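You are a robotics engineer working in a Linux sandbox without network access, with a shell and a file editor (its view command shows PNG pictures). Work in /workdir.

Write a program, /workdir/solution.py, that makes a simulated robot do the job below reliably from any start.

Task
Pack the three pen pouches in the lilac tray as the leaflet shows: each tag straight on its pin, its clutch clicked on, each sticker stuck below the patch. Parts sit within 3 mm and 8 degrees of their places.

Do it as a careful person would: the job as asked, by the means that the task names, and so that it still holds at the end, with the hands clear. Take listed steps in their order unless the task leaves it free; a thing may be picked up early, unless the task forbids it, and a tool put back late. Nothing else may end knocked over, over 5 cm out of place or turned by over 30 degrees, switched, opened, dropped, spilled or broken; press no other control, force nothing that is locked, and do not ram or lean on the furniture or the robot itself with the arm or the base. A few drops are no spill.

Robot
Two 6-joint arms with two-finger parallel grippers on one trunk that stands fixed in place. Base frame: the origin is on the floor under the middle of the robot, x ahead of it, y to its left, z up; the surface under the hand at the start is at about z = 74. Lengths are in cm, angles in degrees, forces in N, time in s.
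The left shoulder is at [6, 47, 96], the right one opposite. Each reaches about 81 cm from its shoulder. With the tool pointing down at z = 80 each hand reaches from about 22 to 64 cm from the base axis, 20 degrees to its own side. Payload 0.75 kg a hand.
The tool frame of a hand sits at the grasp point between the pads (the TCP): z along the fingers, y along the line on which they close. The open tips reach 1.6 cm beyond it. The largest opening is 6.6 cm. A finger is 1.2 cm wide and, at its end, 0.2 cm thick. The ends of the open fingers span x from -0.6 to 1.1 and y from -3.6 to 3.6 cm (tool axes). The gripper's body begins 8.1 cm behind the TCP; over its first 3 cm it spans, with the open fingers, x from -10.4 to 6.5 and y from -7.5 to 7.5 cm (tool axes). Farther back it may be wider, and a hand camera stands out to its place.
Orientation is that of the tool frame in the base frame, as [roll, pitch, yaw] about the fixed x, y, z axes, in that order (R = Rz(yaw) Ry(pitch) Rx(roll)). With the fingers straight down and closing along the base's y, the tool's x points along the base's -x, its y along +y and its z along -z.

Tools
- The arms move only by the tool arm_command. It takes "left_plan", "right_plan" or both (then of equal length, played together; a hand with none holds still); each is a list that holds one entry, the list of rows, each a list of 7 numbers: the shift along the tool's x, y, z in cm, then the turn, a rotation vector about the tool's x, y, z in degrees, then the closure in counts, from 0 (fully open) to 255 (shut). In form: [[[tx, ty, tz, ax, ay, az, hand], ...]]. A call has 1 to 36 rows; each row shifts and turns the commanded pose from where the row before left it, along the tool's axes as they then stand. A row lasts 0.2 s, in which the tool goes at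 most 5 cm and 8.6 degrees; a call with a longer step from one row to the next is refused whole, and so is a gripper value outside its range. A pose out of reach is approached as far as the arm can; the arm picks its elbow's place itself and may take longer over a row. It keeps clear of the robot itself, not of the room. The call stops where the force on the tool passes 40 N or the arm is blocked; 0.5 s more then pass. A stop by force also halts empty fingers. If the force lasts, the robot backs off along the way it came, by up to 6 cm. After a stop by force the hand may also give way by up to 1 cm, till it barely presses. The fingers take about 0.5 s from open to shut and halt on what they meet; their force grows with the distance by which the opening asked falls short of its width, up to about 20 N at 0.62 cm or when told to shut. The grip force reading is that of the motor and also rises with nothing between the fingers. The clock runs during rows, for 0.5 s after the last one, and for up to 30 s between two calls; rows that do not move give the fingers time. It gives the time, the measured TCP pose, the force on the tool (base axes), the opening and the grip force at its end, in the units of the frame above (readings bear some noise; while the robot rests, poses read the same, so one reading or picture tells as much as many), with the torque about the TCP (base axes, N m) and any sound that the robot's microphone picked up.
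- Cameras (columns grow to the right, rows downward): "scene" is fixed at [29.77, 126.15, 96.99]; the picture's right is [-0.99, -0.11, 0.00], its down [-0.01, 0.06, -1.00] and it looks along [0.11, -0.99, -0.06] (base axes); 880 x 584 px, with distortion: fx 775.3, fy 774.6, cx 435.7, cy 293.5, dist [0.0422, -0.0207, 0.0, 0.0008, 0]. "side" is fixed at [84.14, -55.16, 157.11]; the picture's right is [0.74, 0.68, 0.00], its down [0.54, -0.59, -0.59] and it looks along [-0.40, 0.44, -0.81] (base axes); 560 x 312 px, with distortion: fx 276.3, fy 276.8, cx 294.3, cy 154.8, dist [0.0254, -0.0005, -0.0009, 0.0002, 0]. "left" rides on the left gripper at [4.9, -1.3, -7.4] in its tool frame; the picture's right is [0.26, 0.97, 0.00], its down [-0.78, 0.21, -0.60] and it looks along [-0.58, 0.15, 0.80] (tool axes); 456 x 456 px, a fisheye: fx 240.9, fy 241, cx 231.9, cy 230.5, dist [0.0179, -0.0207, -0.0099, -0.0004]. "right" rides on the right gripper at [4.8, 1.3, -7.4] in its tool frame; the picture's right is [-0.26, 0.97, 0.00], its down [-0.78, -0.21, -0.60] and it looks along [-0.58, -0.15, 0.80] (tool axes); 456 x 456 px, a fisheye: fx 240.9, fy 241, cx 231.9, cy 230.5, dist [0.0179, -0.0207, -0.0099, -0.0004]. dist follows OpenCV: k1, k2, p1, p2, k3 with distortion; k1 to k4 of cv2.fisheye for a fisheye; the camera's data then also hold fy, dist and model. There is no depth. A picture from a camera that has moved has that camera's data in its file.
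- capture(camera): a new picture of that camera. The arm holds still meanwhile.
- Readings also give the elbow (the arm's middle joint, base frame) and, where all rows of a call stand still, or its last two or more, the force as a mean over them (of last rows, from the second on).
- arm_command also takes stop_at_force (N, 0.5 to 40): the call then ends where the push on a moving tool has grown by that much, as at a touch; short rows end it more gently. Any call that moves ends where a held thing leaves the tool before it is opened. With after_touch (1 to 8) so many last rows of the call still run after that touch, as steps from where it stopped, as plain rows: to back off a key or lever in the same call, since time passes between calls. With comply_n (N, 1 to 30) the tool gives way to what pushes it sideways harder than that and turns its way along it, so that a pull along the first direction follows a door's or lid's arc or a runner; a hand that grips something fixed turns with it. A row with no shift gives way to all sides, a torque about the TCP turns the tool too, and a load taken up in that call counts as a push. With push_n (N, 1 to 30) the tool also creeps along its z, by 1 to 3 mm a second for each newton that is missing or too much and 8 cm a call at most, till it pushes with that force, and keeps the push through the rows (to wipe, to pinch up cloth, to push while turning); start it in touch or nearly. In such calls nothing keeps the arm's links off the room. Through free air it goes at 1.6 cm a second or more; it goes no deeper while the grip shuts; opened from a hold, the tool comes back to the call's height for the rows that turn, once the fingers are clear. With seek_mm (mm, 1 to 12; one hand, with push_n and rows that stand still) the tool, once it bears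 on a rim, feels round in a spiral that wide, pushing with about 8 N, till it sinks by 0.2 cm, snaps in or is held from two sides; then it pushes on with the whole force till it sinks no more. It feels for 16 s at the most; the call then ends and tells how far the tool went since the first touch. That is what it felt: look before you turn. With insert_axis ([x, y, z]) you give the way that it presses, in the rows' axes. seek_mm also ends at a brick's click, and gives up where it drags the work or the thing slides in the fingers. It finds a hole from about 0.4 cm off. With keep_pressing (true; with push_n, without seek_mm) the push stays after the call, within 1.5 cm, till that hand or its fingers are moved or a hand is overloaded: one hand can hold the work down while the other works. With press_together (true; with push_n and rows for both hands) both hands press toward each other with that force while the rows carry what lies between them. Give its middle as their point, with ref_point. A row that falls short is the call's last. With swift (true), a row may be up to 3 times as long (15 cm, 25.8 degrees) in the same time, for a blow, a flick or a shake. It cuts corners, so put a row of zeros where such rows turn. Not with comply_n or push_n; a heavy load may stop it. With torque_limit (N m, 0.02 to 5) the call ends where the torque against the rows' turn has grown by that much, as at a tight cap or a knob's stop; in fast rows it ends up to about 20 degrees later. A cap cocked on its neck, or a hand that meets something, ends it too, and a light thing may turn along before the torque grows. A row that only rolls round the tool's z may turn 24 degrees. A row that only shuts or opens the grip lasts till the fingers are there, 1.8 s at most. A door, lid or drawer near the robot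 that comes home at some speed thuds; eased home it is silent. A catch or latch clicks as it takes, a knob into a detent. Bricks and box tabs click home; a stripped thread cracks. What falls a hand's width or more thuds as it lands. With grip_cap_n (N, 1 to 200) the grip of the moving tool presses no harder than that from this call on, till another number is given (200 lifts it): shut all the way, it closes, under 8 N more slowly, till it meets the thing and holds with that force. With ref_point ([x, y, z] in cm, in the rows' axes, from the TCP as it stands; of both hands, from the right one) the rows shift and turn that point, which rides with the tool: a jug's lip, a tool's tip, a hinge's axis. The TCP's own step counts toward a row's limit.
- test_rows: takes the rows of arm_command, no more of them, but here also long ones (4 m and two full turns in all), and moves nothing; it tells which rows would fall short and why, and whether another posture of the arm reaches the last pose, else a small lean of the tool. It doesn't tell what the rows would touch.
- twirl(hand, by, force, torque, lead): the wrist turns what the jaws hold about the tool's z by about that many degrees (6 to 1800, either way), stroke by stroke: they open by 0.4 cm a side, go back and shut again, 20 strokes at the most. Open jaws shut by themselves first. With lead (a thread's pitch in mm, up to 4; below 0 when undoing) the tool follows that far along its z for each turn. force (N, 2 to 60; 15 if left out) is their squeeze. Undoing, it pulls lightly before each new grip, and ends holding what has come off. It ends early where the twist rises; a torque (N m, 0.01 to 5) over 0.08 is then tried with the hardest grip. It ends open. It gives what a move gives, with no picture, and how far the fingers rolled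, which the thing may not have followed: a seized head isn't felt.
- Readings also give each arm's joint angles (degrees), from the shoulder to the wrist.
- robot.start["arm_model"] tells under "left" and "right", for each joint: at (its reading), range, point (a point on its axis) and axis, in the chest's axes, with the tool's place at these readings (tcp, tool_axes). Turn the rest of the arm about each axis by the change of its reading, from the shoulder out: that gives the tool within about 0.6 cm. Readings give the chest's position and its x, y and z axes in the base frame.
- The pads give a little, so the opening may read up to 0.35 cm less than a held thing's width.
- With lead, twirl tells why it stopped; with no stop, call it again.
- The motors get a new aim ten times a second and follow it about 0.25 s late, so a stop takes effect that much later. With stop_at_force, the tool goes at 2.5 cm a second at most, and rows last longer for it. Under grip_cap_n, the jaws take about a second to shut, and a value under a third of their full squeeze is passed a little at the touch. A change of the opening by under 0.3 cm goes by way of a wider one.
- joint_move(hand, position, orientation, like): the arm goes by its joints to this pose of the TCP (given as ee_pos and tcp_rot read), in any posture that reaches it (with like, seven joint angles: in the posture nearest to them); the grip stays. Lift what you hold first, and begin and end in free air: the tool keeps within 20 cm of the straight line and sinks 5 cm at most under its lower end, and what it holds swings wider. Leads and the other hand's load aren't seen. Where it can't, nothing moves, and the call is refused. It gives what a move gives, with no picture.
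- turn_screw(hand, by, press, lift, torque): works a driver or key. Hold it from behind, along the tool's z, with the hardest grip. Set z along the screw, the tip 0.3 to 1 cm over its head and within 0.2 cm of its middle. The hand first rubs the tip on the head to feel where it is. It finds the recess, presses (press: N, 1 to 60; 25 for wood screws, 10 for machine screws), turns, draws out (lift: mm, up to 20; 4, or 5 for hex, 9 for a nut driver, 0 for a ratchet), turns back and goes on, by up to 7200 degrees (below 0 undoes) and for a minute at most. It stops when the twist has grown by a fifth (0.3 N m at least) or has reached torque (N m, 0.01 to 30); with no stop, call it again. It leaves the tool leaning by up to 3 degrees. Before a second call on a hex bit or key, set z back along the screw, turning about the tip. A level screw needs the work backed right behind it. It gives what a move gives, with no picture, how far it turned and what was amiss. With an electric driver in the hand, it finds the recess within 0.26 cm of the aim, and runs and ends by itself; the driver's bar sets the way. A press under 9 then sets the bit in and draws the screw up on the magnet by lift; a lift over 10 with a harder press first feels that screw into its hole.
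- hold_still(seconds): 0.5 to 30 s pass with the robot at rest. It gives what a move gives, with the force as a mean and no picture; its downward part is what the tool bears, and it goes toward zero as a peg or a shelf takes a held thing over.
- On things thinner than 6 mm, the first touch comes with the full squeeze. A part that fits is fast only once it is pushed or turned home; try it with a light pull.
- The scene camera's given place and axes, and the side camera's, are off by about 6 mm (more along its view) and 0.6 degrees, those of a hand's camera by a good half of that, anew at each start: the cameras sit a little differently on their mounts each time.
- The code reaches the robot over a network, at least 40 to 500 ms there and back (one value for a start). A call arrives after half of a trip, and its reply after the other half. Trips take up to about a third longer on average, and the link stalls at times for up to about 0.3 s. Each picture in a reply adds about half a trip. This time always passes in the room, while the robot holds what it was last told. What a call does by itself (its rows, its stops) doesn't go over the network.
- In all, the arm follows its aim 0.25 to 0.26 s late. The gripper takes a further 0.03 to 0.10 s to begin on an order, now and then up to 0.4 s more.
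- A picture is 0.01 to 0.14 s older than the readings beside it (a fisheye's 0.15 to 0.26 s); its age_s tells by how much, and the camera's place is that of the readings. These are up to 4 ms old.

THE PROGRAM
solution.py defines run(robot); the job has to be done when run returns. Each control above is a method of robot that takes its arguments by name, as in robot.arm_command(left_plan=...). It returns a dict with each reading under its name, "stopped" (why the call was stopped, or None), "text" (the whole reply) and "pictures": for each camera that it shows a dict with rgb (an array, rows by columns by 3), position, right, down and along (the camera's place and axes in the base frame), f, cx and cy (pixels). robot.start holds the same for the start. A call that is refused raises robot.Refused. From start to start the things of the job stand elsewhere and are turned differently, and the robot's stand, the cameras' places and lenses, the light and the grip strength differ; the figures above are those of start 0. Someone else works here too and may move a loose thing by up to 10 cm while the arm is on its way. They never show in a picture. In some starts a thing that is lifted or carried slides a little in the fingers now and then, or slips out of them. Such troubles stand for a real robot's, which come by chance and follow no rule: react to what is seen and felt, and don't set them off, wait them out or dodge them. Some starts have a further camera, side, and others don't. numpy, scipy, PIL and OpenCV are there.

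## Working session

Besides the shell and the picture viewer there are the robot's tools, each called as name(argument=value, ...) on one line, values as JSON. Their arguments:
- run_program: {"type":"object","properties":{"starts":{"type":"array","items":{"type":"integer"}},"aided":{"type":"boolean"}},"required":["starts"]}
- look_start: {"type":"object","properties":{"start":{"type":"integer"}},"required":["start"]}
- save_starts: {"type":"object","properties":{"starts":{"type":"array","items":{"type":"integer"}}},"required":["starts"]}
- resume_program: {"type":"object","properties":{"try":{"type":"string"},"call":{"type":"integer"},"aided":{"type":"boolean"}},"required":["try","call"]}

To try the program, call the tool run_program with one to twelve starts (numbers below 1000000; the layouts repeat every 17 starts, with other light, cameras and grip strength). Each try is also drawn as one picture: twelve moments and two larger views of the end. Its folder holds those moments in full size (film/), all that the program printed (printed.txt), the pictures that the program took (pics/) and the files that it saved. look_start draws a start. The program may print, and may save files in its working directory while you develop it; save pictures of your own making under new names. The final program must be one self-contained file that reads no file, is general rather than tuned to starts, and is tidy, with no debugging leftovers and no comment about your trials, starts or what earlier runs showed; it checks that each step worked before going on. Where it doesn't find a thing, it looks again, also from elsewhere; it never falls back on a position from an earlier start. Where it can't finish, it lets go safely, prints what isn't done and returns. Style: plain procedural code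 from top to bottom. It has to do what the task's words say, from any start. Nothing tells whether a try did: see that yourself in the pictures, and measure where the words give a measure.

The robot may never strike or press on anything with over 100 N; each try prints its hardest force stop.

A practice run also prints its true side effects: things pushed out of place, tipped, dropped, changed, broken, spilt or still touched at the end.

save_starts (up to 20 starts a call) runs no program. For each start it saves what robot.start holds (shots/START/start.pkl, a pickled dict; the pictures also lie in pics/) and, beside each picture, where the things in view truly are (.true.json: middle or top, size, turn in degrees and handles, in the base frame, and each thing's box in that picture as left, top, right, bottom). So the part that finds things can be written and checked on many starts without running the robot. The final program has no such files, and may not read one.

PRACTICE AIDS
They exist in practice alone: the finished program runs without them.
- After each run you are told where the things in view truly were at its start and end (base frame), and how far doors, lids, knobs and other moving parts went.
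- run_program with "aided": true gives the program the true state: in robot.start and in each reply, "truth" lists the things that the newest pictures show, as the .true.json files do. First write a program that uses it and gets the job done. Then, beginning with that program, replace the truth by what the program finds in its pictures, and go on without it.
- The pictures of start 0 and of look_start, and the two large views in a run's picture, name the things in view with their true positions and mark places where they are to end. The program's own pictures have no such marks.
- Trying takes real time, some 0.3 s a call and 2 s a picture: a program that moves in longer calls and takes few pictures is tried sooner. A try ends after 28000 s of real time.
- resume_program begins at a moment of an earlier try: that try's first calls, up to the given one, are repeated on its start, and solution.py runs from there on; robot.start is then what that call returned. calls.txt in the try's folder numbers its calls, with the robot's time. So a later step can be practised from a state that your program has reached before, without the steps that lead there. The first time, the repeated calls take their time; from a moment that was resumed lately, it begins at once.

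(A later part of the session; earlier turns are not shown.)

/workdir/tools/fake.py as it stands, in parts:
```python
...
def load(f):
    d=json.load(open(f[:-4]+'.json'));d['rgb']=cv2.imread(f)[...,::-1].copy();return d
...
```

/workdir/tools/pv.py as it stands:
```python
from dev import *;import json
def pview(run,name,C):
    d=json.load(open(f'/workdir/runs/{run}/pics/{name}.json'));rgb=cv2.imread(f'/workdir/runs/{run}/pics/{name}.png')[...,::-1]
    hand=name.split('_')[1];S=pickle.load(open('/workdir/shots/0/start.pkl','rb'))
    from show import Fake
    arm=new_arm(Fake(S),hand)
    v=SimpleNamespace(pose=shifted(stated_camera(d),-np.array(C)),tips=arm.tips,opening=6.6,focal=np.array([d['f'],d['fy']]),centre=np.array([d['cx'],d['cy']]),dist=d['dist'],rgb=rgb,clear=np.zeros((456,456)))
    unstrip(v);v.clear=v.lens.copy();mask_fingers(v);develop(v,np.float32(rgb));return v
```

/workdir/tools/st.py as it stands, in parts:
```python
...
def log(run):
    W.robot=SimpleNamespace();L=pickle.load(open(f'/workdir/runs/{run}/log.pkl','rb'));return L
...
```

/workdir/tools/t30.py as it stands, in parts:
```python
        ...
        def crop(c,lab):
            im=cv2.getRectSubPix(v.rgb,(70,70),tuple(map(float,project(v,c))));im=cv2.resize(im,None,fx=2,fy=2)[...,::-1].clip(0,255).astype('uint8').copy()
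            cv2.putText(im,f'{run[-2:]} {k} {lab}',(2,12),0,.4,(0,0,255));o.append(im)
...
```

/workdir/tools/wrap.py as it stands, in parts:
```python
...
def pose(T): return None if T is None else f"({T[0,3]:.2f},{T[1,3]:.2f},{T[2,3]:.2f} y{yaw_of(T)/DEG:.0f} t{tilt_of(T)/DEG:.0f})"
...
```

```bash
cd /workdir; cat src/85_handle.py
```

```text
# ---------------------------------------------------------------- picking and placing

PATCH_MARKS = oblong(PATCH_AT, 0, 0, 2.1, 2.1, 0.1)[::6]
# Where the clutch is aimed, try after try, from where the pin seems to be: along and across the camera's view.
PIN_SEARCH = 0.09 * np.array([(0, 0, 0), (-1, 0, 0), (1, 0, 0), (-2, 0, 0), (2, 0, 0), (0, 1, 0), (0, -1, 0),
                              (-1, 1, 0), (1, -1, 0), (-1, -1, 0), (1, 1, 0), (0, 0, 0)])


def holds(arm, kind):
    return kind.width[0] < arm.opening < kind.width[1]


def finger_room(job, thing, tip):
    """How far fingers that hold a thing at this pose stay from all else; below nought they would touch first."""
    return clearance(blocks_of(job, others(job, thing)), apply(tip, finger_points(thing.kind.gap + 0.1)))


def find_again(job, move):
    """Look at a thing from close above its grip; True if it lies as planned."""
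    arm, thing, kind = move.arm, move.thing, move.thing.kind
    for lift in (3, 6.5):
        travel(job, arm, viewpoint(job, arm, move.start @ move.grip, apply(thing.pose, kind.hull), lift))
        view = look(arm)
        pose = kind.see(job, view, thing.pose)
        if pose is not None:
            break
    else:
        job.mishaps.append((arm, move.start @ move.grip))
        forget(job, thing, thing.pose[:3, 3])
        note_things(job, view)
        return False
    planned, colour = move.start, thing.colour
    thing.pose, thing.distance = settled(pose), 0
    thing.colour = colour_of(view, pose) if kind is POUCH else None
    note_rail(job, thing)
    move.start = min(variants(kind, thing.pose), key=lambda each: np.linalg.norm(turn_between(planned, each)))
    return (thing.colour == colour and apart(move.start, planned) < 1.5 and abs(move.start - planned)[2, 3] < 0.8
            and np.linalg.norm(turn_between(planned, move.start)) < 14 * DEG)


def reach_down(job, move, tip):
    """Lower the open fingers round a thing; True if they stand at the depth of its grip.

    A thin thing that lies flat is taken with the fingertips resting on the ground beside it.
    """
    arm, kind, depth = move.arm, move.thing.kind, tip[2, 3]
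    if not (travel(job, arm, raised(tip, 2.6))
            and home_in(arm, tip[:3, 3] + (0, 0, 1.0), tolerance=0.2 if kind is POUCH else 0.12)):
        return False
    if kind is BLANK or kind in DISCS and finger_room(altered(job, rails=[]), move.thing, raised(tip, -0.3)) < 0:
        sink_to(arm, depth - 0.4, push=1.5, step=0.22)
    elif kind is STICKER:
        sink_to(arm, depth, step=0.3, within=0.1, still=6)
    else:
        sink_to(arm, depth + 0.05, step=0.5)
    return place_of(arm)[2] < depth + 0.3


def clear_of_rail(tag, tip):
    """A grip on a tag, turned a little where the fingers' corners would pinch the rail under it as well."""
    slant = wrapped(2 * np.arctan2(-tip[0, 1], tip[1, 1])) / 2
    excess = np.clip(slant - np.clip(slant, -48.5 * DEG, 48.5 * DEG), -7 * DEG, 7 * DEG)
    return level(tag.pose[:3, 3], -excess) @ frame(-tag.pose[:3, 3]) @ tip


def pick(job, move):
    """Take a thing up; the answer is its pose in the fingertips' frame, or None.  What feels heavy is set down again."""
    arm, thing, kind = move.arm, move.thing, move.thing.kind
    if arm.closure != closure_for(kind.opening):
        set_fingers(arm, kind.opening)
    if not find_again(job, move):
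        return None
    tip = move.start @ move.grip
    if kind is TAG and is_on_rail(job, thing):
        tip = clear_of_rail(thing, tip)
    if reach_down(job, move, tip):
        for squeeze in (7, 20) if kind is TAG else (20,):
            set_fingers(arm, 0, squeeze)
    held = frame(apply(inverse(tip_pose(arm)), tip[:3, 3]) * (1, 0, 1)) @ inverse(move.grip)
    if arm.closure == 255 and holds(arm, kind):
        if rise(arm, 2.5) and holds(arm, kind) and arm.force[2] > -12:
            job.things = others(job, thing)
            return held
        sink_to(arm, tip[2, 3] + 0.3, push=3)
    thing.failures += 1
    job.mishaps.append((arm, tip))
    let_go(arm, kind.opening)
    return None


def let_go(arm, opening):
    arm.load = []
    set_fingers(arm, opening)
    rise(arm, 2.5)


def see_held(job, view, kind, held):
    """A held thing's pose in the fingertips' frame, as the picture shows it; a small tilt is taken for noise."""
    tip = view.pose @ view.tips
    if kind is CLUTCH:
        fit = fit_clutch(view, tip @ held, [0.3, 0.3, 0.08, 0.02, 0.02, 0])
        pose = fit.pose if fit.share > 0.5 else None
    else:
        pose = see_pouch(job, view, tip @ held, [0]) if kind is POUCH else kind.see(job, view, tip @ held)
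    if pose is None:
        return held
    seen = inverse(tip) @ pose
    change = inverse(held) @ seen
    if tilt_of(change) > (6 if kind is POUCH else 4) * DEG:
        return seen
    if kind is not POUCH or abs(yaw_of(change)) > 3 * DEG:
        held = held @ level(ORIGIN, yaw_of(change))
    return shifted(held, apply(seen, kind.lead) - apply(held, kind.lead))


def lies_true(job, move, held, goal):
    """Whether a new picture shows the held thing level and right over its goal."""
    kind, view = move.thing.kind, look(move.arm)
    pose = inverse(goal) @ view.pose @ view.tips @ see_held(job, view, kind, held)
    shift = apply(pose, kind.lead) - kind.lead
    return np.hypot(*shift[:2]) < 0.2 and tilt_of(pose) < 12 * DEG and abs(yaw_of(pose)) < 6 * DEG


def click_on(arm, foot, seat):
    """Feel a clutch onto the pin's tip and push it home; True once it has clicked."""
    arm.heard = ""
    sink_to(arm, seat[2] + 1.0, foot, push=2.5, step=0.3)
    sink_to(arm, seat[2] + 0.35, foot, push=2.5, step=0.2)
    for _ in range(10 if place_of(arm, foot)[2] < seat[2] + 0.55 else 0):
        if "snap" in arm.heard or arm.force[2] > arm.drag + 9:
            break
        slide(arm, (0, 0, -0.25))
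    return "snap" in arm.heard


def lower(job, move, held, goal, attempt):
    """Bring a held thing down onto its goal; True once it is there."""
    arm, thing, kind = move.arm, move.thing, move.thing.kind
    if kind is STICKER:
        goal = shifted(goal, arm.meant[:, 2] * (-0.25, -0.25, 0))      # leaning fingers skid ahead as they press
    lead, target = apply(held, kind.lead), apply(goal, kind.lead)
    if kind is CLUTCH and move.colour:
        target += about_z(yaw_of(camera_pose(arm)[:, [2]])) @ PIN_SEARCH[attempt]
    if not home_in(arm, target + (0, 0, kind.hover), lead, kind.tolerance if move.colour else 0.12):
        return False
    if kind is CLUTCH and move.colour:
        return click_on(arm, lead, target)
    rest = target[2] + max(0, -finger_room(job, thing, goal @ inverse(held)))
    sink_to(arm, rest + (0.3 if kind is STICKER else 0), lead, push=3, step=0.4)
    if move.colour and kind is not POUCH and not lies_true(job, move, held, goal):
        return False
    if kind is STICKER:
        sink_to(arm, rest - 0.3, lead, push=4, step=0.2)
    return place_of(arm, lead)[2] < rest + 0.4


def deliver(job, move, held):
    """Carry a held thing to the move's end and set it down; True if it got there.

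    An end in the tray is aimed at only once the tray or the pouch has been seen from near by.
    """
    arm, thing, kind, goal = move.arm, move.thing, move.thing.kind, move.end
    pouch = placed(job, POUCH, move.colour) if move.colour and kind is not POUCH else None
    in_tray = bool(pouch) or kind is POUCH and is_over_tray(job, goal)
    tip = goal @ move.grip
    for attempt in range(len(PIN_SEARCH) if pouch and kind is CLUTCH else 4):
        for extra in (0, 2, 6, 12, 1, 4):
            marks = apply(pouch.pose, PATCH_MARKS) if pouch else apply(goal, lattice(3, 3, 3)).reshape(-1, 3)
            arm.load = [apply(held, kind.hull)]
            travel(job, arm, viewpoint(job, arm, tip, marks, kind.hover + 1.2 + extra))
            if not holds(arm, kind):
                return False
            view, before = look(arm), pouch.pose if pouch else job.tray
            held = see_held(job, view, kind, held)
            mask_out(view, apply(view.pose @ view.tips @ held, kind.hull))
            seen = not in_tray or (sight_pouch(job, view, pouch) if pouch else sight_tray(job, view))
            moved = (pouch.pose if pouch else job.tray) @ inverse(before)
            goal, tip = moved @ goal, moved @ tip
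            if seen and extra < 10:
                break
        else:
            return False
        tip = goal @ inverse(held)
        if not (np.isfinite(strain(arm, tip)) and body_clearance(job, blocks_of(job, job.things), tip) > 0.3):
            tip = goal @ move.grip
        thing.pose = goal
        if travel(job, arm, raised(tip, kind.hover + 1.7)) and holds(arm, kind) and lower(job, move, held, goal, attempt):
            return True
        if not holds(arm, kind):
            return False
        rise(arm, 2)
    return False


def press_down(arm, sticker):
    """Press a sticker's middle with the shut fingertips."""
    set_fingers(arm, 0)
    corner = finger_corners(0)[0, 0] * (1, 0, 1)
    corner = corner[np.argmin((corner @ arm.meant.T)[:, 2])] * (abs(arm.meant[2, 0]) > 0.05)
    if home_in(arm, sticker.pose[:3, 3] + (0, 0, 0.8), corner, 0.35):
        sink_to(arm, sticker.pose[2, 3] - 0.8, corner, push=5, step=0.35)
    rise(arm, 2.5)
    set_fingers(arm, STICKER.opening)


def carry_out(job, move):
    """Pick a thing up and put it where the move ends, or else back where it lay."""
    arm, thing, kind = move.arm, move.thing, move.thing.kind
    held = pick(job, move)
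    if held is None:
        return
    done = deliver(job, move, held)
    if not done and holds(arm, kind):
        thing.failures += 1
        job.mishaps.append((arm, move.end @ move.grip))
        move = altered(move, end=move.start, rest=move.start, colour=None)
        done = deliver(job, move, held)
    if not done and holds(arm, kind):
        sink_to(arm, TABLE, push=3)
    lost_at, arm.heard = place_of(arm), ""
    let_go(arm, kind.release)
    if not done:
        return forget(job, thing, lost_at)
    thing.pose = thing.pose @ inverse(move.end) @ move.rest
    job.things.append(thing)
    if move.colour and kind is CLUTCH:
        thing.home = None if "pop" in arm.heard else move.colour
    elif move.colour:
        if kind is STICKER:
            press_down(arm, thing)
        check(job, thing, move.colour, arm)
    thing.failures += bool(move.colour and not thing.home)


def turn_over(job, blank):
    """Let a blank go over a bare spot, turned a little past standing on edge, so that it falls face up."""
    spots = free_spots(job, blank, (4.2, 4.2), range(0, 360, 45), 5)
    moves = [move for move in (plan(job, blank, spot @ frame((1.5, 0, 4.6), about_y(-104 * DEG))) for spot in spots) if move]
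    if moves:
        carry_out(job, altered(min(moves, key=lambda move: move.cost), colour=None))
    forget(job, blank, blank.pose[:3, 3])


# ---------------------------------------------------------------- checking

def is_in_place(thing, miss):
    """Whether a thing that lies like this from its goal may stay; a tag on its pin can be turned straight later.

    At first only a part of the allowed 0.3 cm is accepted, as the measurement has errors of its own.
    """
    kind = thing.kind
    shift = apply(miss, kind.lead) - kind.lead
    reach = {"pouch": 0.29, "tag": 0.25, "sticker": 0.2}[kind.name] + 0.02 * thing.failures + 0.03 * bool(thing.home)
    return (tilt_of(miss) < 8 * DEG and abs(yaw_of(miss)) < (16 if kind is TAG else 6.5) * DEG
            and np.hypot(*shift[:2]) < min(reach, 0.29) and abs(shift[2]) < 0.4)


def check(job, thing, colour, arm=None):
    """Look whether a thing is in its place, from near where an arm stands and then from elsewhere."""
    kind, pouch = thing.kind, placed(job, POUCH, colour)
    clutch = placed(job, CLUTCH, colour) if kind is TAG else None
    marks = np.vstack([apply(thing.pose, kind.hull), apply((pouch or thing).pose, PATCH_MARKS)])
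    for swing in (None, 0, 30, -30)[arm is None:]:
        if swing is None:
            travel(job, arm, viewpoint(job, arm, frame(place_of(arm), arm.meant), marks, 0.5))
        view = look(arm) if swing is None else look_at(job, marks.mean(axis=0), 5, swing)
        seen = sight_tray(job, view) if kind is POUCH else sight_pouch(job, view, pouch)
        if clutch:
            mask_out(view, apply(clutch.pose, CLUTCH_HULL))
        pose = kind.see(job, view, thing.pose)
        if pose is not None and seen:
            break
    if pose is not None:
        thing.pose = settled(pose)
        thing.home = colour if clutch or seen and is_in_place(thing, inverse(goal_of(job, kind, colour)) @ pose) else None
    elif not clutch:
        forget(job, thing, thing.pose[:3, 3])


def is_askew(job, tag):
    return bool(tag.home) and abs(yaw_of(inverse(goal_of(job, TAG, tag.home)) @ tag.pose)) > 5.5 * DEG


def straighten(job, tag):
    """Pinch a pouch at its tag's rear leaves: the tag is barely narrower than the pouch, so this turns it straight."""
    pouch = placed(job, POUCH, tag.home)
    costs = holding_costs(job, PINCH, pouch.pose[None])[0]
    grip, hand = np.unravel_index(np.argmin(costs), costs.shape)
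    arm, grip = job.arms[HANDS[hand]], PINCH.grips[grip]
    set_fingers(arm, FULL_OPENING)
    travel(job, arm, viewpoint(job, arm, pouch.pose @ grip, apply(pouch.pose, PATCH_MARKS), 3))
    if sight_pouch(job, look(arm), pouch):
        tip = pouch.pose @ grip
        if (travel(job, arm, raised(tip, 2.8)) and home_in(arm, tip[:3, 3] + (0, 0, 1.2), tolerance=0.1)
                and sink_to(arm, tip[2, 3], push=3, step=0.4)):
            set_fingers(arm, 0, 7)
        let_go(arm, FULL_OPENING)
    check(job, tag, tag.home, arm)


def review(job, kinds):
    """Look once more at the placed things of these kinds, and turn tags straight that have swivelled."""
    for kind, colour in product(kinds, POCKETS):
        if placed(job, kind, colour):
            check(job, placed(job, kind, colour), colour)
    for tag in things_of(job, TAG) * 3:
        if is_askew(job, tag):
            straighten(job, tag)


def do_step(job, kind):
    """Put all things of one kind in their places; where no move is found, look more closely, then at everything afresh."""
    stuck = 0
    for _ in range(40):
        if not open_places(job, kind) or stuck > 4:
            break
        if not all_known(job, kind):
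            search(job, [kind])
        elif stuck > 1:
            job.things = [thing for thing in job.things if thing.home]
            search(job, KINDS)
        if stuck:
            look_closely(job, kind)
        for pouch in things_of(job, POUCH):
            if kind is POUCH and is_fallen(pouch.pose):
                look_at_side(job, pouch)
        for blank in things_of(job, BLANK):
            turn_over(job, blank)
        move = next_move(job, kind)
        stuck = 0 if move else stuck + 1
        if move:
            carry_out(job, move)


def pack(job):
    """Follow the leaflet: pouches, tags, clutches, stickers."""
    if not (find_tray(job) and all(calibrate(job, arm) for arm in job.arms.values())):
        return print("The tray wasn't made out.")
    job.hint = np.array([0, 25, 0])
    search(job, KINDS)
    for kind, reviewed in ((POUCH, []), (TAG, []), (CLUTCH, [TAG]), (STICKER, [TAG, STICKER])):
        do_step(job, kind)
        review(job, reviewed)
    if open_places(job, STICKER):
        do_step(job, STICKER)
        review(job, [TAG])


def withdraw(job):
    """Set down what is still held, and take the hand well clear."""
    arm = job.working
    if arm and arm.load:
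        sink_to(arm, TABLE, push=3)
        let_go(arm, FULL_OPENING)
    if arm:
        park(job, arm)


def run(robot):
    job = new_job(robot)
    try:
        pack(job)
    except (robot.Refused, RuntimeError) as trouble:
        print("The work had to stop:", trouble)
    with suppress(robot.Refused, RuntimeError):
        withdraw(job)
    for kind, colour in product(KINDS, POCKETS):
        if not placed(job, kind, colour):
            print(f"Not done: the {colour} pouch" + ("" if kind is POUCH else f"'s {kind.name}") + " isn't in its place.")
    for tag in things_of(job, TAG):
        if is_askew(job, tag):
            print(f"Not done: the {tag.home} pouch's tag isn't quite straight.")
```

```bash
cd /workdir; cat tools/judge2.py; grep -n "STICKER_AT\|PATCH_AT" tools/core.py; ls runs | sed 's/_start.*//' | uniq -c | tail -20
```

```text
"""End state of unaided runs, measured in their last close pictures: worst offsets (mm) and turns (deg)."""
from pv import *
import sys,glob,os
CEN={0:(43.3,-12.5),15:(43.3,-12.5),16:(43.3,-12.5),1:(48.3,-12.5),14:(48.3,-12.5),2:(53.3,2.5),3:(48.3,-2.5),8:(48.3,-2.5),4:(53.3,-2.5),11:(53.3,-2.5),5:(43.3,2.5),6:(48.3,-17.5),7:(43.3,-7.5),12:(43.3,-7.5),13:(43.3,-7.5),9:(43.3,-17.5),10:(43.3,-27.5)}
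def one(d):
    run=os.path.basename(d);C=(*CEN[int(run.split('start')[1])%17],76.5)
    names=sorted(os.path.basename(f)[:-4] for f in glob.glob(d+'/pics/*.png') if 'left' in f or 'right' in f)[-9:];out={}
    for name in names:
        v=pview(run,name,C);best=None
        for rx,ry in product((0,-4,4),repeat=2):
            w=altered(v,pose=frame(v.pose[:3,3],about_x(rx*DEG)@about_y(ry*DEG)@v.pose[:3,:3]));g=search_tray(w,ORIGIN,5)
            f=None if g is None else fit_tray(w,g)
            if f and (best is None or f.good.sum()>best[0]): best=(f.good.sum(),inverse(f.pose)@w.pose)
            if best and (rx,ry)==(0,0): break
        if not best: continue
        v.pose=best[1];job=SimpleNamespace(tray=np.eye(4))
        for c in POCKETS:
            G=goal_of(job,POUCH,c);P=fit_patch(v,G)
            if P is None or np.linalg.norm(P[:3,3]-v.pose[:3,3])>19: continue
            m=inverse(G)@P;out.setdefault(('pouch',c),[]).append((*m[:2,3],yaw_of(m)/DEG));P=settled(P)
            w=altered(v,clear=v.clear.copy());mask_out(w,apply(P@MOUNTS['clutch'],CLUTCH_HULL))
            for k in (TAG,STICKER):
                T=k.see(job,w,P@MOUNTS[k.name])
                if T is not None: m=inverse(P@MOUNTS[k.name])@T;out.setdefault((k.name,c),[]).append((*m[:2,3],yaw_of(m)/DEG))
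    s=run
    for k in('pouch','tag','sticker'):
        r=[np.median(out[k,c][-3:],0) for c in POCKETS if (k,c) in out]
        s+=f" | {k} n{len(r)}"+(f" {max(np.hypot(*x[:2]) for x in r)*10:.1f}mm {max(abs(x[2]) for x in r):.0f}deg" if r else '')
    return s+' | printed: '+(open(d+'/printed.txt').read().strip()[:200] or '-')
if __name__=='__main__':
    from multiprocessing import Pool
    with Pool(4) as p:
        for s in p.map(one,sorted(sum((glob.glob('/workdir/runs/'+a+'_*') for a in sys.argv[1:]),[]))): print(s)
905:PIN_AT, PATCH_AT, STICKER_AT = 6.2, -0.4, -5.05
941:PATCH_EDGES = outline(oblong(PATCH_AT, 0, 0, 1.75, 1.75, 0.02), 0.2)
968:            for places, half in (((4.5, -4.9), (2.5, 1.7)), ((PATCH_AT,), (1.5, 1.5)))]
979:    arches = [np.stack([PATCH_AT + along - 0.1 * across ** 2, across, 0 * across], axis=1) for along in (0.68, 1.0, 1.32)]
994:        pose = patch.pose @ level((PATCH_AT, 0, 0), turn * DEG) @ frame((-PATCH_AT, 0, 0))
1313:          "sticker": level((STICKER_AT, 0, STICKER_THICKNESS))}
1618:    spots += [pouch.pose @ level((STICKER_AT, 0, 0), (diagonal + turn) * DEG) for pouch in things_of(job, POUCH) if pouch.home
1679:PATCH_MARKS = oblong(PATCH_AT, 0, 0, 2.1, 2.1, 0.1)[::6]
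      1 054
      8 055
     10 056
      1 057
      1 058
      1 059
      1 060
      8 061
     12 062
     12 063
     12 064
     12 065
      1 066
     12 067
     10 068
     12 069
     12 070
      1 072
     12 073
     12 075
```

```bash
cd /workdir/tools; sed -e "s/    s=run$/    return run+' '+' '.join(f\"{c}:{np.round(np.median(out['sticker',c][-3:],0),2)}n{len(out['sticker',c])}\" for c in POCKETS if ('sticker',c) in out)\n    s=run/" judge2.py > judge3.py; timeout 550 python judge3.py 075 073; cat t56.py | head -40; cat st.py | head -40
```

```text
073_start50005 red:[-0.05 -0.07  0.49]n1 blue:[-0.02 -0.04  0.05]n2 black:[-0.28 -0.07  0.75]n2
073_start60012 black:[-0.02 -0.16  0.62]n1
073_start60013 red:[-0.15 -0.04  0.  ]n3 blue:[-0.07  0.05  0.19]n2 black:[ 0.04 -0.04 -0.58]n1
073_start60014 red:[-0.06 -0.14  0.06]n1 blue:[ 0.07  0.2  -0.1 ]n1
073_start60015 red:[-0.01 -0.12 -4.28]n2 blue:[-0.26  0.06  1.45]n4 black:[-0.15 -0.04  0.22]n3
073_start60016 red:[-0.18 -0.03  5.18]n2 blue:[-0.08 -0.04  0.14]n4 black:[-0.07  0.1  -0.81]n3
073_start60017 red:[-0.16  0.05 -0.2 ]n2 blue:[-0.09  0.04 -0.58]n3 black:[-0.15  0.06 -0.81]n1
073_start60018 red:[-0.09 -0.08  0.05]n1 blue:[-0.04  0.03  0.37]n2 black:[-0.11  0.07  0.6 ]n1
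073_start60019 red:[-0.07  0.08 -0.18]n2 blue:[ 0.01 -0.09 -1.29]n4 black:[-0.13 -0.02 -0.73]n3
073_start60020 red:[ 0.    0.09 -4.37]n2 blue:[ 0.02 -0.01  1.03]n4 black:[-0.22  0.03  0.6 ]n3
073_start60021 red:[-0.08  0.03  0.78]n1
073_start60022 red:[ 0.02 -0.09 -0.01]n3 blue:[-0.07 -0.05 -0.45]n3 black:[-0.03  0.03 -0.09]n1
075_start70005 red:[-0.05 -0.05 -0.58]n2 blue:[-0.12  0.17  0.37]n3 black:[-0.21  0.07 -0.41]n1
075_start70015 red:[-0.08  0.12 -0.38]n3 blue:[-0.13 -0.04  0.17]n4 black:[-0.25  0.04 -0.33]n3
075_start80001 red:[-0.08 -0.04  0.27]n3 blue:[-0.14  0.03 -0.19]n4 black:[-0.01  0.09  0.98]n2
075_start80002 red:[-0.02  0.03 -0.25]n3 blue:[-0.02 -0.1  -1.05]n4 black:[ 0.01  0.05 -0.06]n2
075_start80003 red:[ 0.01 -0.02  0.32]n3 blue:[ 0.1   0.06 -1.06]n3 black:[ 0.02  0.09 -1.78]n1
075_start80004 black:[0.11 0.14 0.61]n1
075_start80005 red:[ 0.03 -0.02 -0.37]n2 blue:[-0.02 -0.03 -0.44]n3 black:[-0.12  0.07 -0.19]n1
075_start80006 red:[ 0.11 -0.1   0.25]n1 blue:[-0.08  0.15 -0.31]n1
075_start80007 red:[-0.02  0.   -0.34]n2 blue:[ 0.01 -0.03 -0.2 ]n4 black:[ 0.07 -0.05  0.26]n3
075_start80008 red:[-0.05  0.09 -0.79]n3 blue:[-0.04  0.09 -5.59]n4 black:[-0.18 -0.09 -0.22]n3
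075_start80009 red:[-0.07 -0.02 -0.26]n2 blue:[-0.05 -0.01 -0.14]n3 black:[ 0.05  0.09 -0.85]n1
075_start80010 red:[ 0.01 -0.03  0.82]n2 blue:[-0.   -0.16  0.9 ]n2 black:[ 0.16 -0.09  0.18]n2
# measured sticker offsets against the truth
from st import *
import re,glob,sys
rows=[]
for d in sorted(sum((glob.glob('../runs/'+a+'_*') for a in sys.argv[1:]),[])):
    L=log(d.split('/')[-1]);last={}
    for l in open(d+'/trace.txt'):
        w=l.split()
        if len(w)>5 and w[1]=='CHECK' and w[3]=='sticker':
            T=L[int(w[2][1:])][2]['truth'];e=np.array([float(x) for x in re.findall(r'-?\d+\.?\d*',l.split('(')[1])][:2])
            p=[t for t in T if t['name'].startswith(w[4]+' pen pouch')];s=[t for t in T if 'sticker' in t['name']]
            if not p or not s: continue
            p=p[0];P=level(p['centre'],(p['yaw']+90)*DEG);x=min((apply(inverse(P),t['centre'])[:2]-(-5.1,0) for t in s),key=np.linalg.norm)
            rows.append((*e,*x));last.setdefault(w[4],[]).append((e,x,w[5]))
    for c,v in last.items():
        if np.hypot(*v[-1][1])>0.21: print(d[-12:],c,[(np.round(e,2).tolist(),np.round(x,2).tolist()) for e,x,ok in v[-2:]])
r=np.array(rows);d=r[:,2:]-r[:,:2];print(len(r),'truth-measured',d.mean(0).round(3),d.std(0).round(3),'truth',r[:,2:].mean(0).round(3),r[:,2:].std(0).round(3))
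import wrap
from wrap import *
def state(run,call):
    W.robot=SimpleNamespace();S=pickle.load(open(f'/workdir/runs/{run}/states.pkl','rb'));job,kind,C=loads(S[call]);return job
def log(run):
    W.robot=SimpleNamespace();L=pickle.load(open(f'/workdir/runs/{run}/log.pkl','rb'));return L
def vj(L,k,arms=None):
    n,v,p=L[k];j=loads(p['job']);j.arms=arms;return unstrip(copy.copy(v)),j,p
def tru(p,name=''): return [(t['name'],np.round(np.array(t['centre'])-p['C'],2),t['yaw']+90,t['tilt']) for t in p['truth'] or [] if name in t['name']]
```

```bash
cd /workdir/tools; grep -h "sticker" ../runs/069_*/trace.txt | head -12 | cut -c1-220; cat > t57.py <<'E'
# first measured sticker offsets against the lean of the fingers
from st import *
import re,glob,sys
rows=[]
for d in sorted(sum((glob.glob('../runs/'+a+'_*') for a in sys.argv[1:]),[])):
    try: L=log(d.split('/')[-1])
    except Exception as e: continue
    fresh=False
    for l in open(d+'/trace.txt'):
        w=l.split()
        if len(w)>3 and 'MOVE' in w[:3] and 'sticker' in l: fresh=True
        if len(w)>5 and w[1]=='CHECK' and w[3]=='sticker' and fresh:
            fresh=False
            n,v,p=L[int(w[2][1:])];e=np.array([float(x) for x in re.findall(r'-?\d+\.?\d*',l.split('(')[1])][:2])
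            z=(v.pose@v.tips)[:3,2]
            rows.append((*e,*z[:2],{'black':1,'blue':0,'red':-1}[w[4]]))
r=np.array(rows);r=r[np.hypot(r[:,0],r[:,1])<0.7];print(len(r),r.mean(0).round(3),r.std(0).round(3))
lean=np.hypot(r[:,2],r[:,3]);u=r[:,2:4]/lean[:,None];al=(r[:,:2]*u).sum(1);ac=r[:,1]*u[:,0]-r[:,0]*u[:,1]
for a,b in ((0,.2),(.2,.35),(.35,.5),(.5,.65),(.65,1)):
    m=(lean>=a)&(lean<b)
    if m.any(): print(a,b,m.sum(),'along',al[m].mean().round(3),al[m].std().round(3),'across',ac[m].mean().round(3),ac[m].std().round(3),'x',r[m,0].mean().round(3),'y',r[m,1].mean().round(3),'u',u[m].mean(0).round(2))
for c in (1,0,-1):
    m=r[:,4]==c;print(c,m.sum(),r[m,:4].mean(0).round(3),np.median(r[m,:2],0),r[m,:2].std(0).round(3))
print((np.hypot(r[:,0],r[:,1])>0.2).mean())
E
timeout 500 python t57.py 061 063 064 065 067 069
```

```text
392 MOVE sticker right 1 (5.83,-33.78,-0.44 y-0 t0) y-0p5 > black y1p5
433  CHECK v68 sticker black True (0.02,0.05,-0.05 y-0 t0) T(-4.9,8.0,2.1 y0 t0)
433 MOVE sticker right 1 (-0.50,-33.87,-0.67 y-0 t0) y-0p5 > blue y-0p5
471  CHECK v72 sticker blue True (-0.06,0.08,-0.02 y-1 t0) T(-5.0,0.1,2.1 y-1 t0)
471 MOVE sticker right 1 (-7.33,-33.72,-0.41 y-0 t0) y-0p5 > red y0p5
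510  CHECK v76 sticker red True (0.02,-0.02,-0.01 y0 t0) T(-4.8,-8.0,2.2 y0 t0)
519  CHECK v80 sticker red True (0.02,-0.01,-0.05 y0 t0) T(-4.8,-8.0,2.2 y0 t0)
521  CHECK v81 sticker blue True (-0.07,0.06,-0.02 y-1 t0) T(-4.9,0.1,2.1 y-1 t0)
523  CHECK v82 sticker black True (-0.00,0.03,-0.03 y0 t0) T(-4.8,8.1,2.1 y0 t0)
374 MOVE sticker right 1 (-0.84,-33.50,-0.30 y0 t0) y0p5 > black y0p5
416  CHECK v76 sticker black True (-0.11,-0.05,-0.09 y1 t0) T(-5.1,7.9,2.1 y1 t0)
416 MOVE sticker right 1 (-7.34,-33.63,-0.30 y-0 t0) y-0p5 > blue y0p5
235 [-0.02 -0.    0.15  0.04  0.04] [0.1  0.13 0.12 0.12 0.81]
0 0.2 177 along -0.019 0.078 across -0.014 0.134 x -0.022 y -0.012 u [ 0.99 -0.06]
0.2 0.35 20 along -0.011 0.12 across 0.031 0.107 x -0.014 y 0.036 u [0.99 0.02]
0.35 0.5 28 along 0.002 0.145 across 0.034 0.13 x -0.019 y 0.034 u [0.86 0.49]
0.5 0.65 10 along -0.023 0.112 across -0.005 0.115 x -0.012 y -0.009 u [0.62 0.75]
1 81 [-0.02 -0.01  0.2   0.11] [-0.02 -0.02] [0.1  0.12]
0 82 [-0.02  0.02  0.16  0.01] [-0.02  0.  ] [0.1  0.14]
-1 72 [-0.02 -0.02  0.1  -0.  ] [-0.02 -0.01] [0.08 0.13]
0.23404255319148937
```

```bash
cd /workdir; cat > tools/t58.py <<'E'
import glob,sys
from PIL import Image,ImageDraw
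ds=sorted(glob.glob('/workdir/runs/'+sys.argv[1]+'_*'));W=400
M=Image.new('RGB',(4*W,3*W))
for i,d in enumerate(ds):
    f=sorted(glob.glob(d+'/pics/*t.png'))[-int(sys.argv[2])]
    im=Image.open(f).convert('RGB').crop((58,20,398,360)).resize((W,W),Image.LANCZOS);ImageDraw.Draw(im).text((4,4),d[-5:],fill=(255,255,0));M.paste(im,(i%4*W,i//4*W))
M.save('/workdir/v/last075.png')
E
python tools/t58.py 075 2; ls runs/075_start80002/pics | tail -4; for d in runs/075_*; do echo "$d $(ls $d/pics/*.png | wc -l) pics"; done
```

```text
503_right.json
503_right.png
516_right.json
516_right.png
runs/075_start70005 109 pics
runs/075_start70015 100 pics
runs/075_start80001 88 pics
runs/075_start80002 83 pics
runs/075_start80003 91 pics
runs/075_start80004 94 pics
runs/075_start80005 80 pics
runs/075_start80006 89 pics
runs/075_start80007 90 pics
runs/075_start80008 83 pics
runs/075_start80009 82 pics
runs/075_start80010 87 pics
```

View /workdir/v/last075.png

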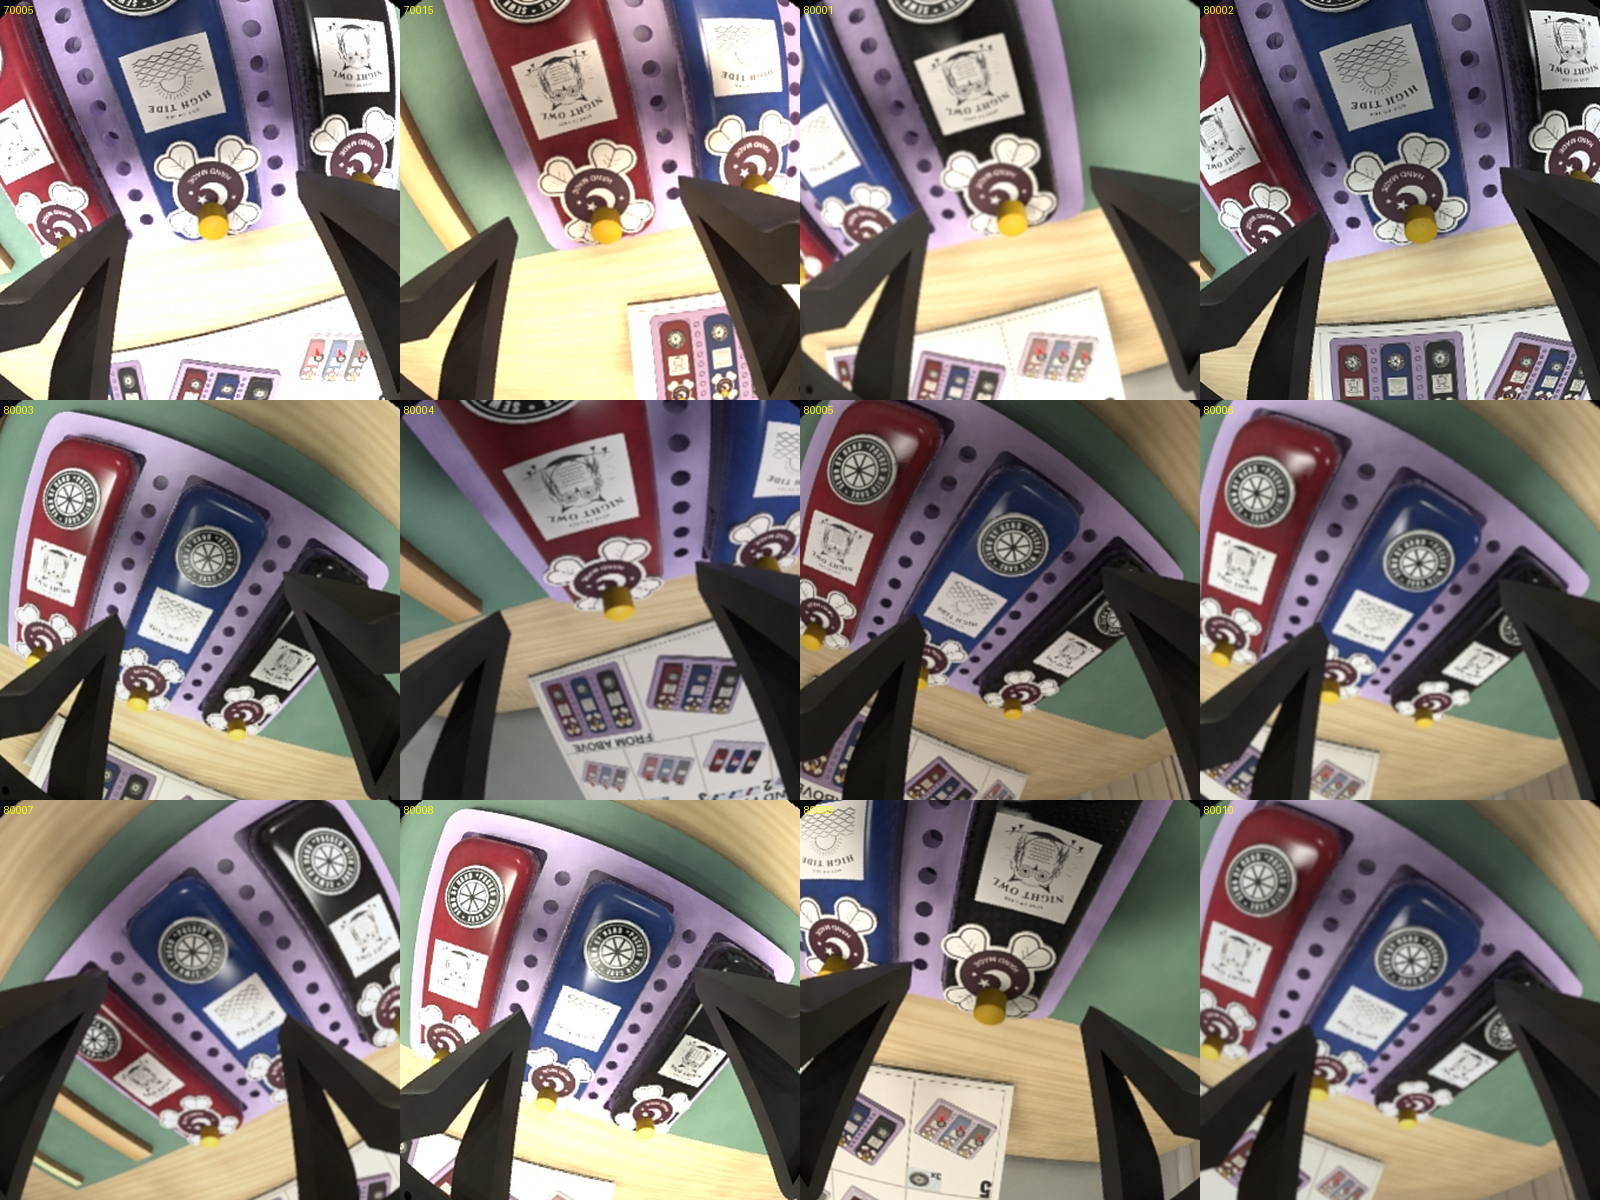

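```bash
cd /workdir; cat > tools/t59.py <<'E'
# where each picture of an unaided run looks: call, hand, aim point in the tray frame, height
import glob,sys,json,os,numpy as np
sys.path.insert(0,'/workdir/tools')
CEN={0:(43.3,-12.5),15:(43.3,-12.5),16:(43.3,-12.5),1:(48.3,-12.5),14:(48.3,-12.5),2:(53.3,2.5),3:(48.3,-2.5),8:(48.3,-2.5),4:(53.3,-2.5),11:(53.3,-2.5),5:(43.3,2.5),6:(48.3,-17.5),7:(43.3,-7.5),12:(43.3,-7.5),13:(43.3,-7.5),9:(43.3,-17.5),10:(43.3,-27.5)}
for d in sorted(glob.glob('/workdir/runs/'+sys.argv[1]+'_*')):
    C=np.array((*CEN[int(d.split('start')[1])%17],76.5));s=[]
    for f in sorted(glob.glob(d+'/pics/*t.json')):
        j=json.load(open(f));k=int(os.path.basename(f)[:3])
        if k==0: continue
        p=np.array(j['position'])-C;a=np.array(j['along']);q=p-a*p[2]/a[2]
        s.append((k,os.path.basename(f)[4],q[0],q[1],p[2]))
    print(d[-5:],' '.join(f"{k}{h}{'*' if z>19 else ''}({y:.0f})" for k,h,x,y,z in s if k>55))
E
python tools/t59.py 075; grep -n "def search" -A32 tools/core.py | sed -n 30,120p
```

```text
70005 58l(-11) 60l(-51) 63l(-3) 66l(-56) 68l(11) 71l(-2) 73l(2) 76l(-15) 78l*(20) 81l*(17) 83l*(16) 86l*(38) 88l*(37) 91l(-11) 95r(4) 97r*(-21) 100r*(-20) 102r*(-44) 105r*(-43) 109l(48) 118l(16) 133r(7) 143r(-13) 157r(-9) 159r(16) 172r(-6) 188r(-3) 191l(26) 201l(14) 203l(14) 218l(11) 222r(-17) 231r(12) 241r(11) 245r(13) 248r(-16) 259r(4) 268r(3) 272r(5) 274r(-21) 284r(-13) 294r(-11) 298r(-13) 301l(21) 303l*(24) 306l*(20) 308l*(22) 312r(-11) 323r(12) 345r(-5) 355r(4) 372r(-42) 382r(-5) 402r(-6) 404r(3) 406r(13) 409r(-35) 421r(7) 428r(7) 449r(6) 451r(-35) 463r(-2) 470r(-1) 491r(-2) 494r(5) 497r(1) 511r(-9) 519r(-8) 538r(-9) 540r(-35) 552r(-1) 559r(-1) 580r(-1) 583r(4) 586r(-0) 600r(-0) 608r(-0) 628r(-0) 631r(-5) 633r(3) 635r(13) 637r(-5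) 639r(4) 641r(12) 645r(-1) 658r(-1)
70015 56l*(15) 58l(15) 61l*(37) 63l*(34) 68r*(5) 70r*(3) 73r*(-23) 75r*(-22) 79l(46) 90l(19) 111r(6) 121r(-14) 135r(-9) 137r(16) 151r(-6) 164r(-2) 168l(26) 179l(24) 198r(15) 207r(2) 222r(6) 224r(-16) 235r(11) 242r(10) 246r(11) 249r(-22) 258r(-4) 267r(-3) 271r(-6) 273r(-16) 285r(-5) 294r(-6) 298r(-5) 301r(-16) 310r(12) 328r(-22) 337r(1) 349r(1) 367r(-43) 375r(-6) 387r(-6) 403r(-6) 424r(-7) 426r(2) 428r(11) 431r(-35) 442r(8) 450r(7) 472r(6) 474r(-35) 485r(-0) 493r(-2) 512r(-2) 514r(-35) 526r(-8) 532r(-9) 552r(-10) 554r(-10) 567r(-8) 573r(-9) 593r(-10) 595r(-10) 608r(-8) 616r(-9) 635r(-10) 637r(-10) 651r(-8) 658r(-9) 677r(-10) 680r(-6) 682r(2) 684r(11) 687r(-6) 689r(3) 691r(12) 694r(-10) 705r(-10)
80001 56l*(17) 58l*(38) 61l*(37) 64l(-11) 68r(3) 71r*(-22) 73r*(-20) 77l(48) 87l(15) 103r(7) 115r(-14) 131r(-9) 134r(15) 149r(-5) 166r(-1) 170l(26) 181l(15) 196l(9) 200r(-16) 211r(11) 222r(11) 226r(12) 228r(-16) 238r(4) 249r(3) 253r(4) 255r(-16) 266r(-5) 277r(-5) 281r(-4) 284r(-10) 294r(12) 313r(-6) 322r(5) 335r(4) 349r(4) 369r(-45) 377r(-6) 397r(-5) 400r(3) 402r(13) 405r(-35) 416r(6) 424r(7) 445r(6) 447r(7) 460r(8) 466r(8) 486r(8) 488r(-35) 502r(-2) 512r(-1) 534r(-1) 536r(-34) 546r(-9) 556r(-9) 576r(-9) 579r(-6) 581r(3) 584r(13) 586r(-4) 588r(4) 590r(13) 593r(7) 606r(6)
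80002 56l*(15) 58l*(37) 61l*(34) 63l(-13) 67r(1) 70r*(-23) 72r*(-23) 76l(44) 87l(14) 102r(5) 112r(-15) 127r(-11) 129r(14) 141r(-9) 155r(-5) 157r(1) 161l(27) 171l(14) 185l(9) 189r(-16) 200r(11) 209r(10) 214r(11) 216r(-17) 227r(2) 237r(1) 241r(2) 243r(-17) 255r(-5) 262r(-7) 267r(-5) 270r(-40) 280r(11) 297r(-27) 305r(2) 321r(-34) 330r(-6) 352r(-7) 354r(2) 356r(11) 359r(-35) 371r(6) 380r(6) 402r(5) 404r(-35) 416r(-3) 426r(-2) 447r(-3) 449r(-35) 460r(-11) 468r(-9) 487r(-11) 490r(-7) 492r(2) 494r(11) 496r(-5) 498r(2) 500r(11) 503r(-2) 516r(-2)
80003 56l*(16) 58l(15) 61l*(39) 63l*(36) 66l(-11) 70r(1) 73r*(-23) 75r*(-22) 79l(39) 91l(9) 111r(6) 124r(-14) 137r(-10) 140r(14) 151r(-10) 162r(-9) 175r(-3) 179l(28) 189l(17) 206l(11) 210r(-15) 221r(13) 233r(12) 236r(14) 255r(11) 259r(10) 272r(12) 275r(13) 287r(12) 291r(14) 293r(-16) 304r(4) 315r(3) 320r(4) 322r(-16) 331r(-5) 341r(-6) 345r(-5) 348r(-20) 362r(-4) 375r(13) 391r(14) 410r(-20) 421r(3) 440r(-21) 442r(-22) 444r(-10) 453r(-2) 473r(-7) 475r(3) 477r(14) 481r(-35) 492r(8) 500r(7) 524r(6) 526r(-34) 538r(0) 547r(-1) 570r(-2) 572r(-35) 584r(-8) 593r(-9) 611r(-10) 614r(-7) 616r(3) 618r(13) 620r(-5) 622r(2) 624r(13)
80004 57l*(19) 60l(41) 62l*(41) 65l(-7) 67l(-11) 71r(-21) 74r*(-19) 78l(44) 95l(41) 97l(42) 108l(3) 127r(-4) 139r(-20) 153r(-13) 156l(30) 169l(5) 184l(-0) 186l(24) 196l(13) 213l(9) 216r(-14) 227r(18) 240l(-1) 253l(1) 268l(3) 271l(2) 278l(4) 282l(4) 285r(-8) 298r(12) 312r(8) 316r(12) 318r(-13) 331r(-4) 343r(-4) 347r(-0) 351l(-13) 364l(1) 387r(-30) 397r(17) 411r(-50) 422r(-3) 445r(-3) 449l(-6) 451l(1) 456r(-19) 468r(26) 473r(16) 476r(28) 487r(17) 512r(23) 514r(-31) 524r(-1) 534r(2) 560r(1) 562r(-34) 576r(-10) 587r(-9) 612r(-10) 614r(-9) 632r(-9) 641r(-9) 665r(-9) 669r(-2) 672l(-6) 674l(1) 677r(-4) 679r(7) 682l(5) 686r(-12) 700r(-12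)
80005 56l*(17) 59l*(19) 61l*(40) 64l*(39) 66l(-7) 69l(-10) 73r(-22) 76r*(-19) 80l(33) 92l(7) 107r(-2) 118r(-15) 135r(-10) 138l(20) 152l(7) 168l(2) 170l(28) 181l(13) 195l(9) 199r(-9) 212r(20) 226r(17) 230r(24) 233r(-15) 250r(2) 261r(3) 265r(6) 267r(-16) 280r(-5) 292r(-6) 296r(-5) 301l(14) 315l(3) 335r(-54) 346r(5) 371r(-21) 381r(-5) 406r(-5) 408r(6) 413l(4) 417r(-31) 429r(7) 441r(11) 468r(13) 470r(-35) 483r(-2) 492r(-1) 517r(-2) 519r(-35) 531r(-10) 542r(-9) 564r(-10) 567r(-4) 569r(5) 572l(4) 575r(-5) 577r(5) 579r(15)
80006 56l(19) 59l(41) 61l*(40) 64l(-7) 66l(-9) 70r(-21) 73r*(-19) 77l(40) 89l(48) 102l(43) 114l(3) 135r(-2) 144r(-14) 159r(-10) 162l(21) 171l(11) 187l(4) 190l(27) 201l(13) 217l(10) 220r(-16) 231r(15) 245l(-1) 257l(-3) 273l(1) 276l(-1) 285l(1) 289l(-2) 292r(-13) 305r(9) 319r(8) 323r(11) 325r(-13) 336r(-2) 348r(-4) 352r(-1) 355r(-11) 363r(-0) 377l(-7) 389l(-1) 410r(-27) 419r(10) 437r(-36) 449r(-37) 458r(-2) 478r(-5) 480r(8) 484l(4) 488r(-30) 499r(15) 507r(13) 535r(16) 537r(-35) 549r(-1) 559r(-1) 584r(-1) 586r(-35) 598r(-9) 606r(-9) 628r(-9) 631r(-4) 633r(8) 636l(3) 639r(-5) 641r(5) 645l(4)
80007 56l*(17) 59l*(19) 61l*(41) 64l*(40) 66l*(-8) 69l(-10) 73r*(-21) 76r*(-18) 78r*(-40) 82l(34) 98l(-3) 120l(-5) 122l(18) 135l(5) 150l(1) 152l(27) 162l(13) 173l(13) 187l(8) 191r(-3) 204r(20) 220r(20) 224r(29) 226r(-14) 243r(2) 255r(4) 259r(8) 261r(-16) 271r(-6) 281r(-6) 286r(-5) 290l(-9) 295r(-27) 298r(-73) 308r(18) 329r(-34) 340r(-30) 352r(-47) 361r(-28) 375r(-18) 389r(5) 408r(-10) 419r(-55) 434r(-27) 445r(-44) 459r(-24) 471r(-5) 490r(-5) 492r(6) 496l(4) 501r(-27) 516r(18) 525r(13) 547r(17) 549r(-35) 561r(-0) 573r(-2) 594r(-3) 596r(-35) 609r(-10) 617r(-10) 638r(-11) 641r(-5) 643r(6) 646l(4) 648l(-15) 650l(-5) 652l(3)
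80008 56l*(16) 58l(17) 61l*(39) 63l*(37) 67r*(5) 70r(4) 72r*(-23) 75r*(-22) 78r(17) 91r(-5) 106r(-1) 110l(36) 125l(23) 142r(17) 152r(-14) 166r(-9) 170l(28) 180l(14) 194r(28) 206r(3) 220r(7) 222r(-16) 232r(12) 240r(12) 244r(13) 246r(-16) 258r(3) 268r(3) 272r(4) 274r(-16) 285r(-4) 292r(-5) 297r(-4) 300r(-14) 312r(16) 328r(-8) 338r(3) 358r(-42) 368r(-6) 386r(-6) 388r(3) 391r(13) 394r(-35) 405r(8) 413r(8) 435r(7) 437r(-35) 448r(-1) 456r(-0) 476r(-1) 478r(-35) 490r(-9) 497r(-8) 517r(-9) 520r(-6) 522r(3) 524r(14) 526r(-5) 528r(4) 530r(13)
80009 57l(18) 59l*(40) 62l*(38) 64l*(-8) 68r(5) 71r*(-20) 73r*(-19) 77l(49) 89l(14) 106r(7) 115r(-14) 130r(-10) 134l(21) 145l(10) 159l(5) 161l(28) 174l(14) 190l(10) 193r(-17) 205r(12) 213r(11) 217r(13) 219r(-15) 231r(3) 240r(2) 244r(4) 246r(-16) 259r(-4) 269r(-5) 273r(-3) 276r(-23) 289r(11) 312r(-39) 321r(5) 341r(-20) 352r(-5) 374r(-5) 376r(5) 378r(14) 381r(-35) 396r(9) 406r(7) 428r(6) 431r(-35) 442r(1) 448r(-1) 469r(-1) 471r(-35) 484r(-7) 492r(-9) 512r(-10) 515r(-5) 517r(5) 519r(14) 521r(-4) 523r(4) 525r(15) 529l(10) 545l(10)
80010 57l*(17) 60l*(19) 62l*(40) 65l*(39) 67l*(-7) 70l(-10) 74r(-21) 77r*(-19) 79r*(-41) 83l(42) 94l(7) 112r(-2) 123r(-14) 138r(-10) 141l(21) 153l(7) 169l(3) 171l(28) 180l(14) 194l(10) 198r(-11) 212r(16) 226r(17) 230r(17) 241r(15) 246r(19) 248r(-15) 260r(5) 269r(4) 274r(6) 276r(-16) 288r(-4) 302r(-5) 306r(-4) 309r(-29) 319r(18) 341r(-15) 353r(7) 370r(-31) 380r(-4) 401r(-5) 403r(10) 406l(4) 411r(-31) 422r(11) 430r(10) 452r(14) 457l(9) 473l(8) 479l(8) 499l(8) 502r(-35) 514r(0) 521r(-1) 546r(-2) 548r(-35) 559r(-7) 566r(-9) 585r(-9) 588r(-5) 590r(6) 594l(4) 598r(-5) 600r(5) 602r(16)
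827-        fits.append(fit_outline(view, view.grey, fit.pose, TRAY_EDGES, spread, (4, 2, 2)))
828-    fit = max(fits, key=lambda fit: fit.good.sum())
829-    rim = slice(len(HOLE_EDGES), None)
830-    return fit if fit.seen > 0.55 and fit.share > 0.7 and fit.good[rim].sum() > 0.7 * fit.visible[rim].sum() > 20 else None
--
1388:def search(job, kinds):
1389-    """Look over the table, starting where something was last missed, till all things of these kinds are known.
1390-
1391-    Each search looks from other angles than the one before.
1392-    """
1393-    places = [np.array([x, y, BOARD]) for x in (-8, 10) for y in (-40, -22, 0, 22, 40)]
1394-    swing, job.searches = (0, 25, -25)[job.searches % 3], job.searches + 1
1395-    place = np.r_[np.clip(job.hint[:2], *WORK_AREA), BOARD]
1396-    if POUCH not in kinds:
1397-        note_things(job, look_at(job, place, 7, -swing))
1398-    while not all(all_known(job, kind) for kind in kinds):
1399-        note_things(job, look_at(job, place, 13, swing))
1400-        if not places:
1401-            break
1402-        place = places.pop(int(np.argmin([np.linalg.norm(each - job.hint) + np.linalg.norm(each - place) for each in places])))
1403-
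1404-
1405-def look_closely(job, kind):
1406-    """Measure each loose thing of a kind anew from near by."""
1407-    for thing in things_of(job, kind):
1408-        pose = None if thing.home else kind.see(job, look_at(job, thing.pose[:3, 3], 5), thing.pose)
1409-        if pose is not None:
1410-            thing.pose, thing.distance = settled(pose), 0
1411-            note_rail(job, thing)
1412-
1413-
1414-def look_at_side(job, pouch):
1415-    """Find out which face of a fallen pouch is its top: the one in view bears the patch or it doesn't."""
1416-    for swing in (0, 30, -30):
1417-        view, pouch.distance = look_at(job, pouch.pose[:3, 3], 7, swing, pouch.pose), np.inf
1418-        note_things(job, view)
1419-        if not is_fallen(pouch.pose):
1420-            return
```

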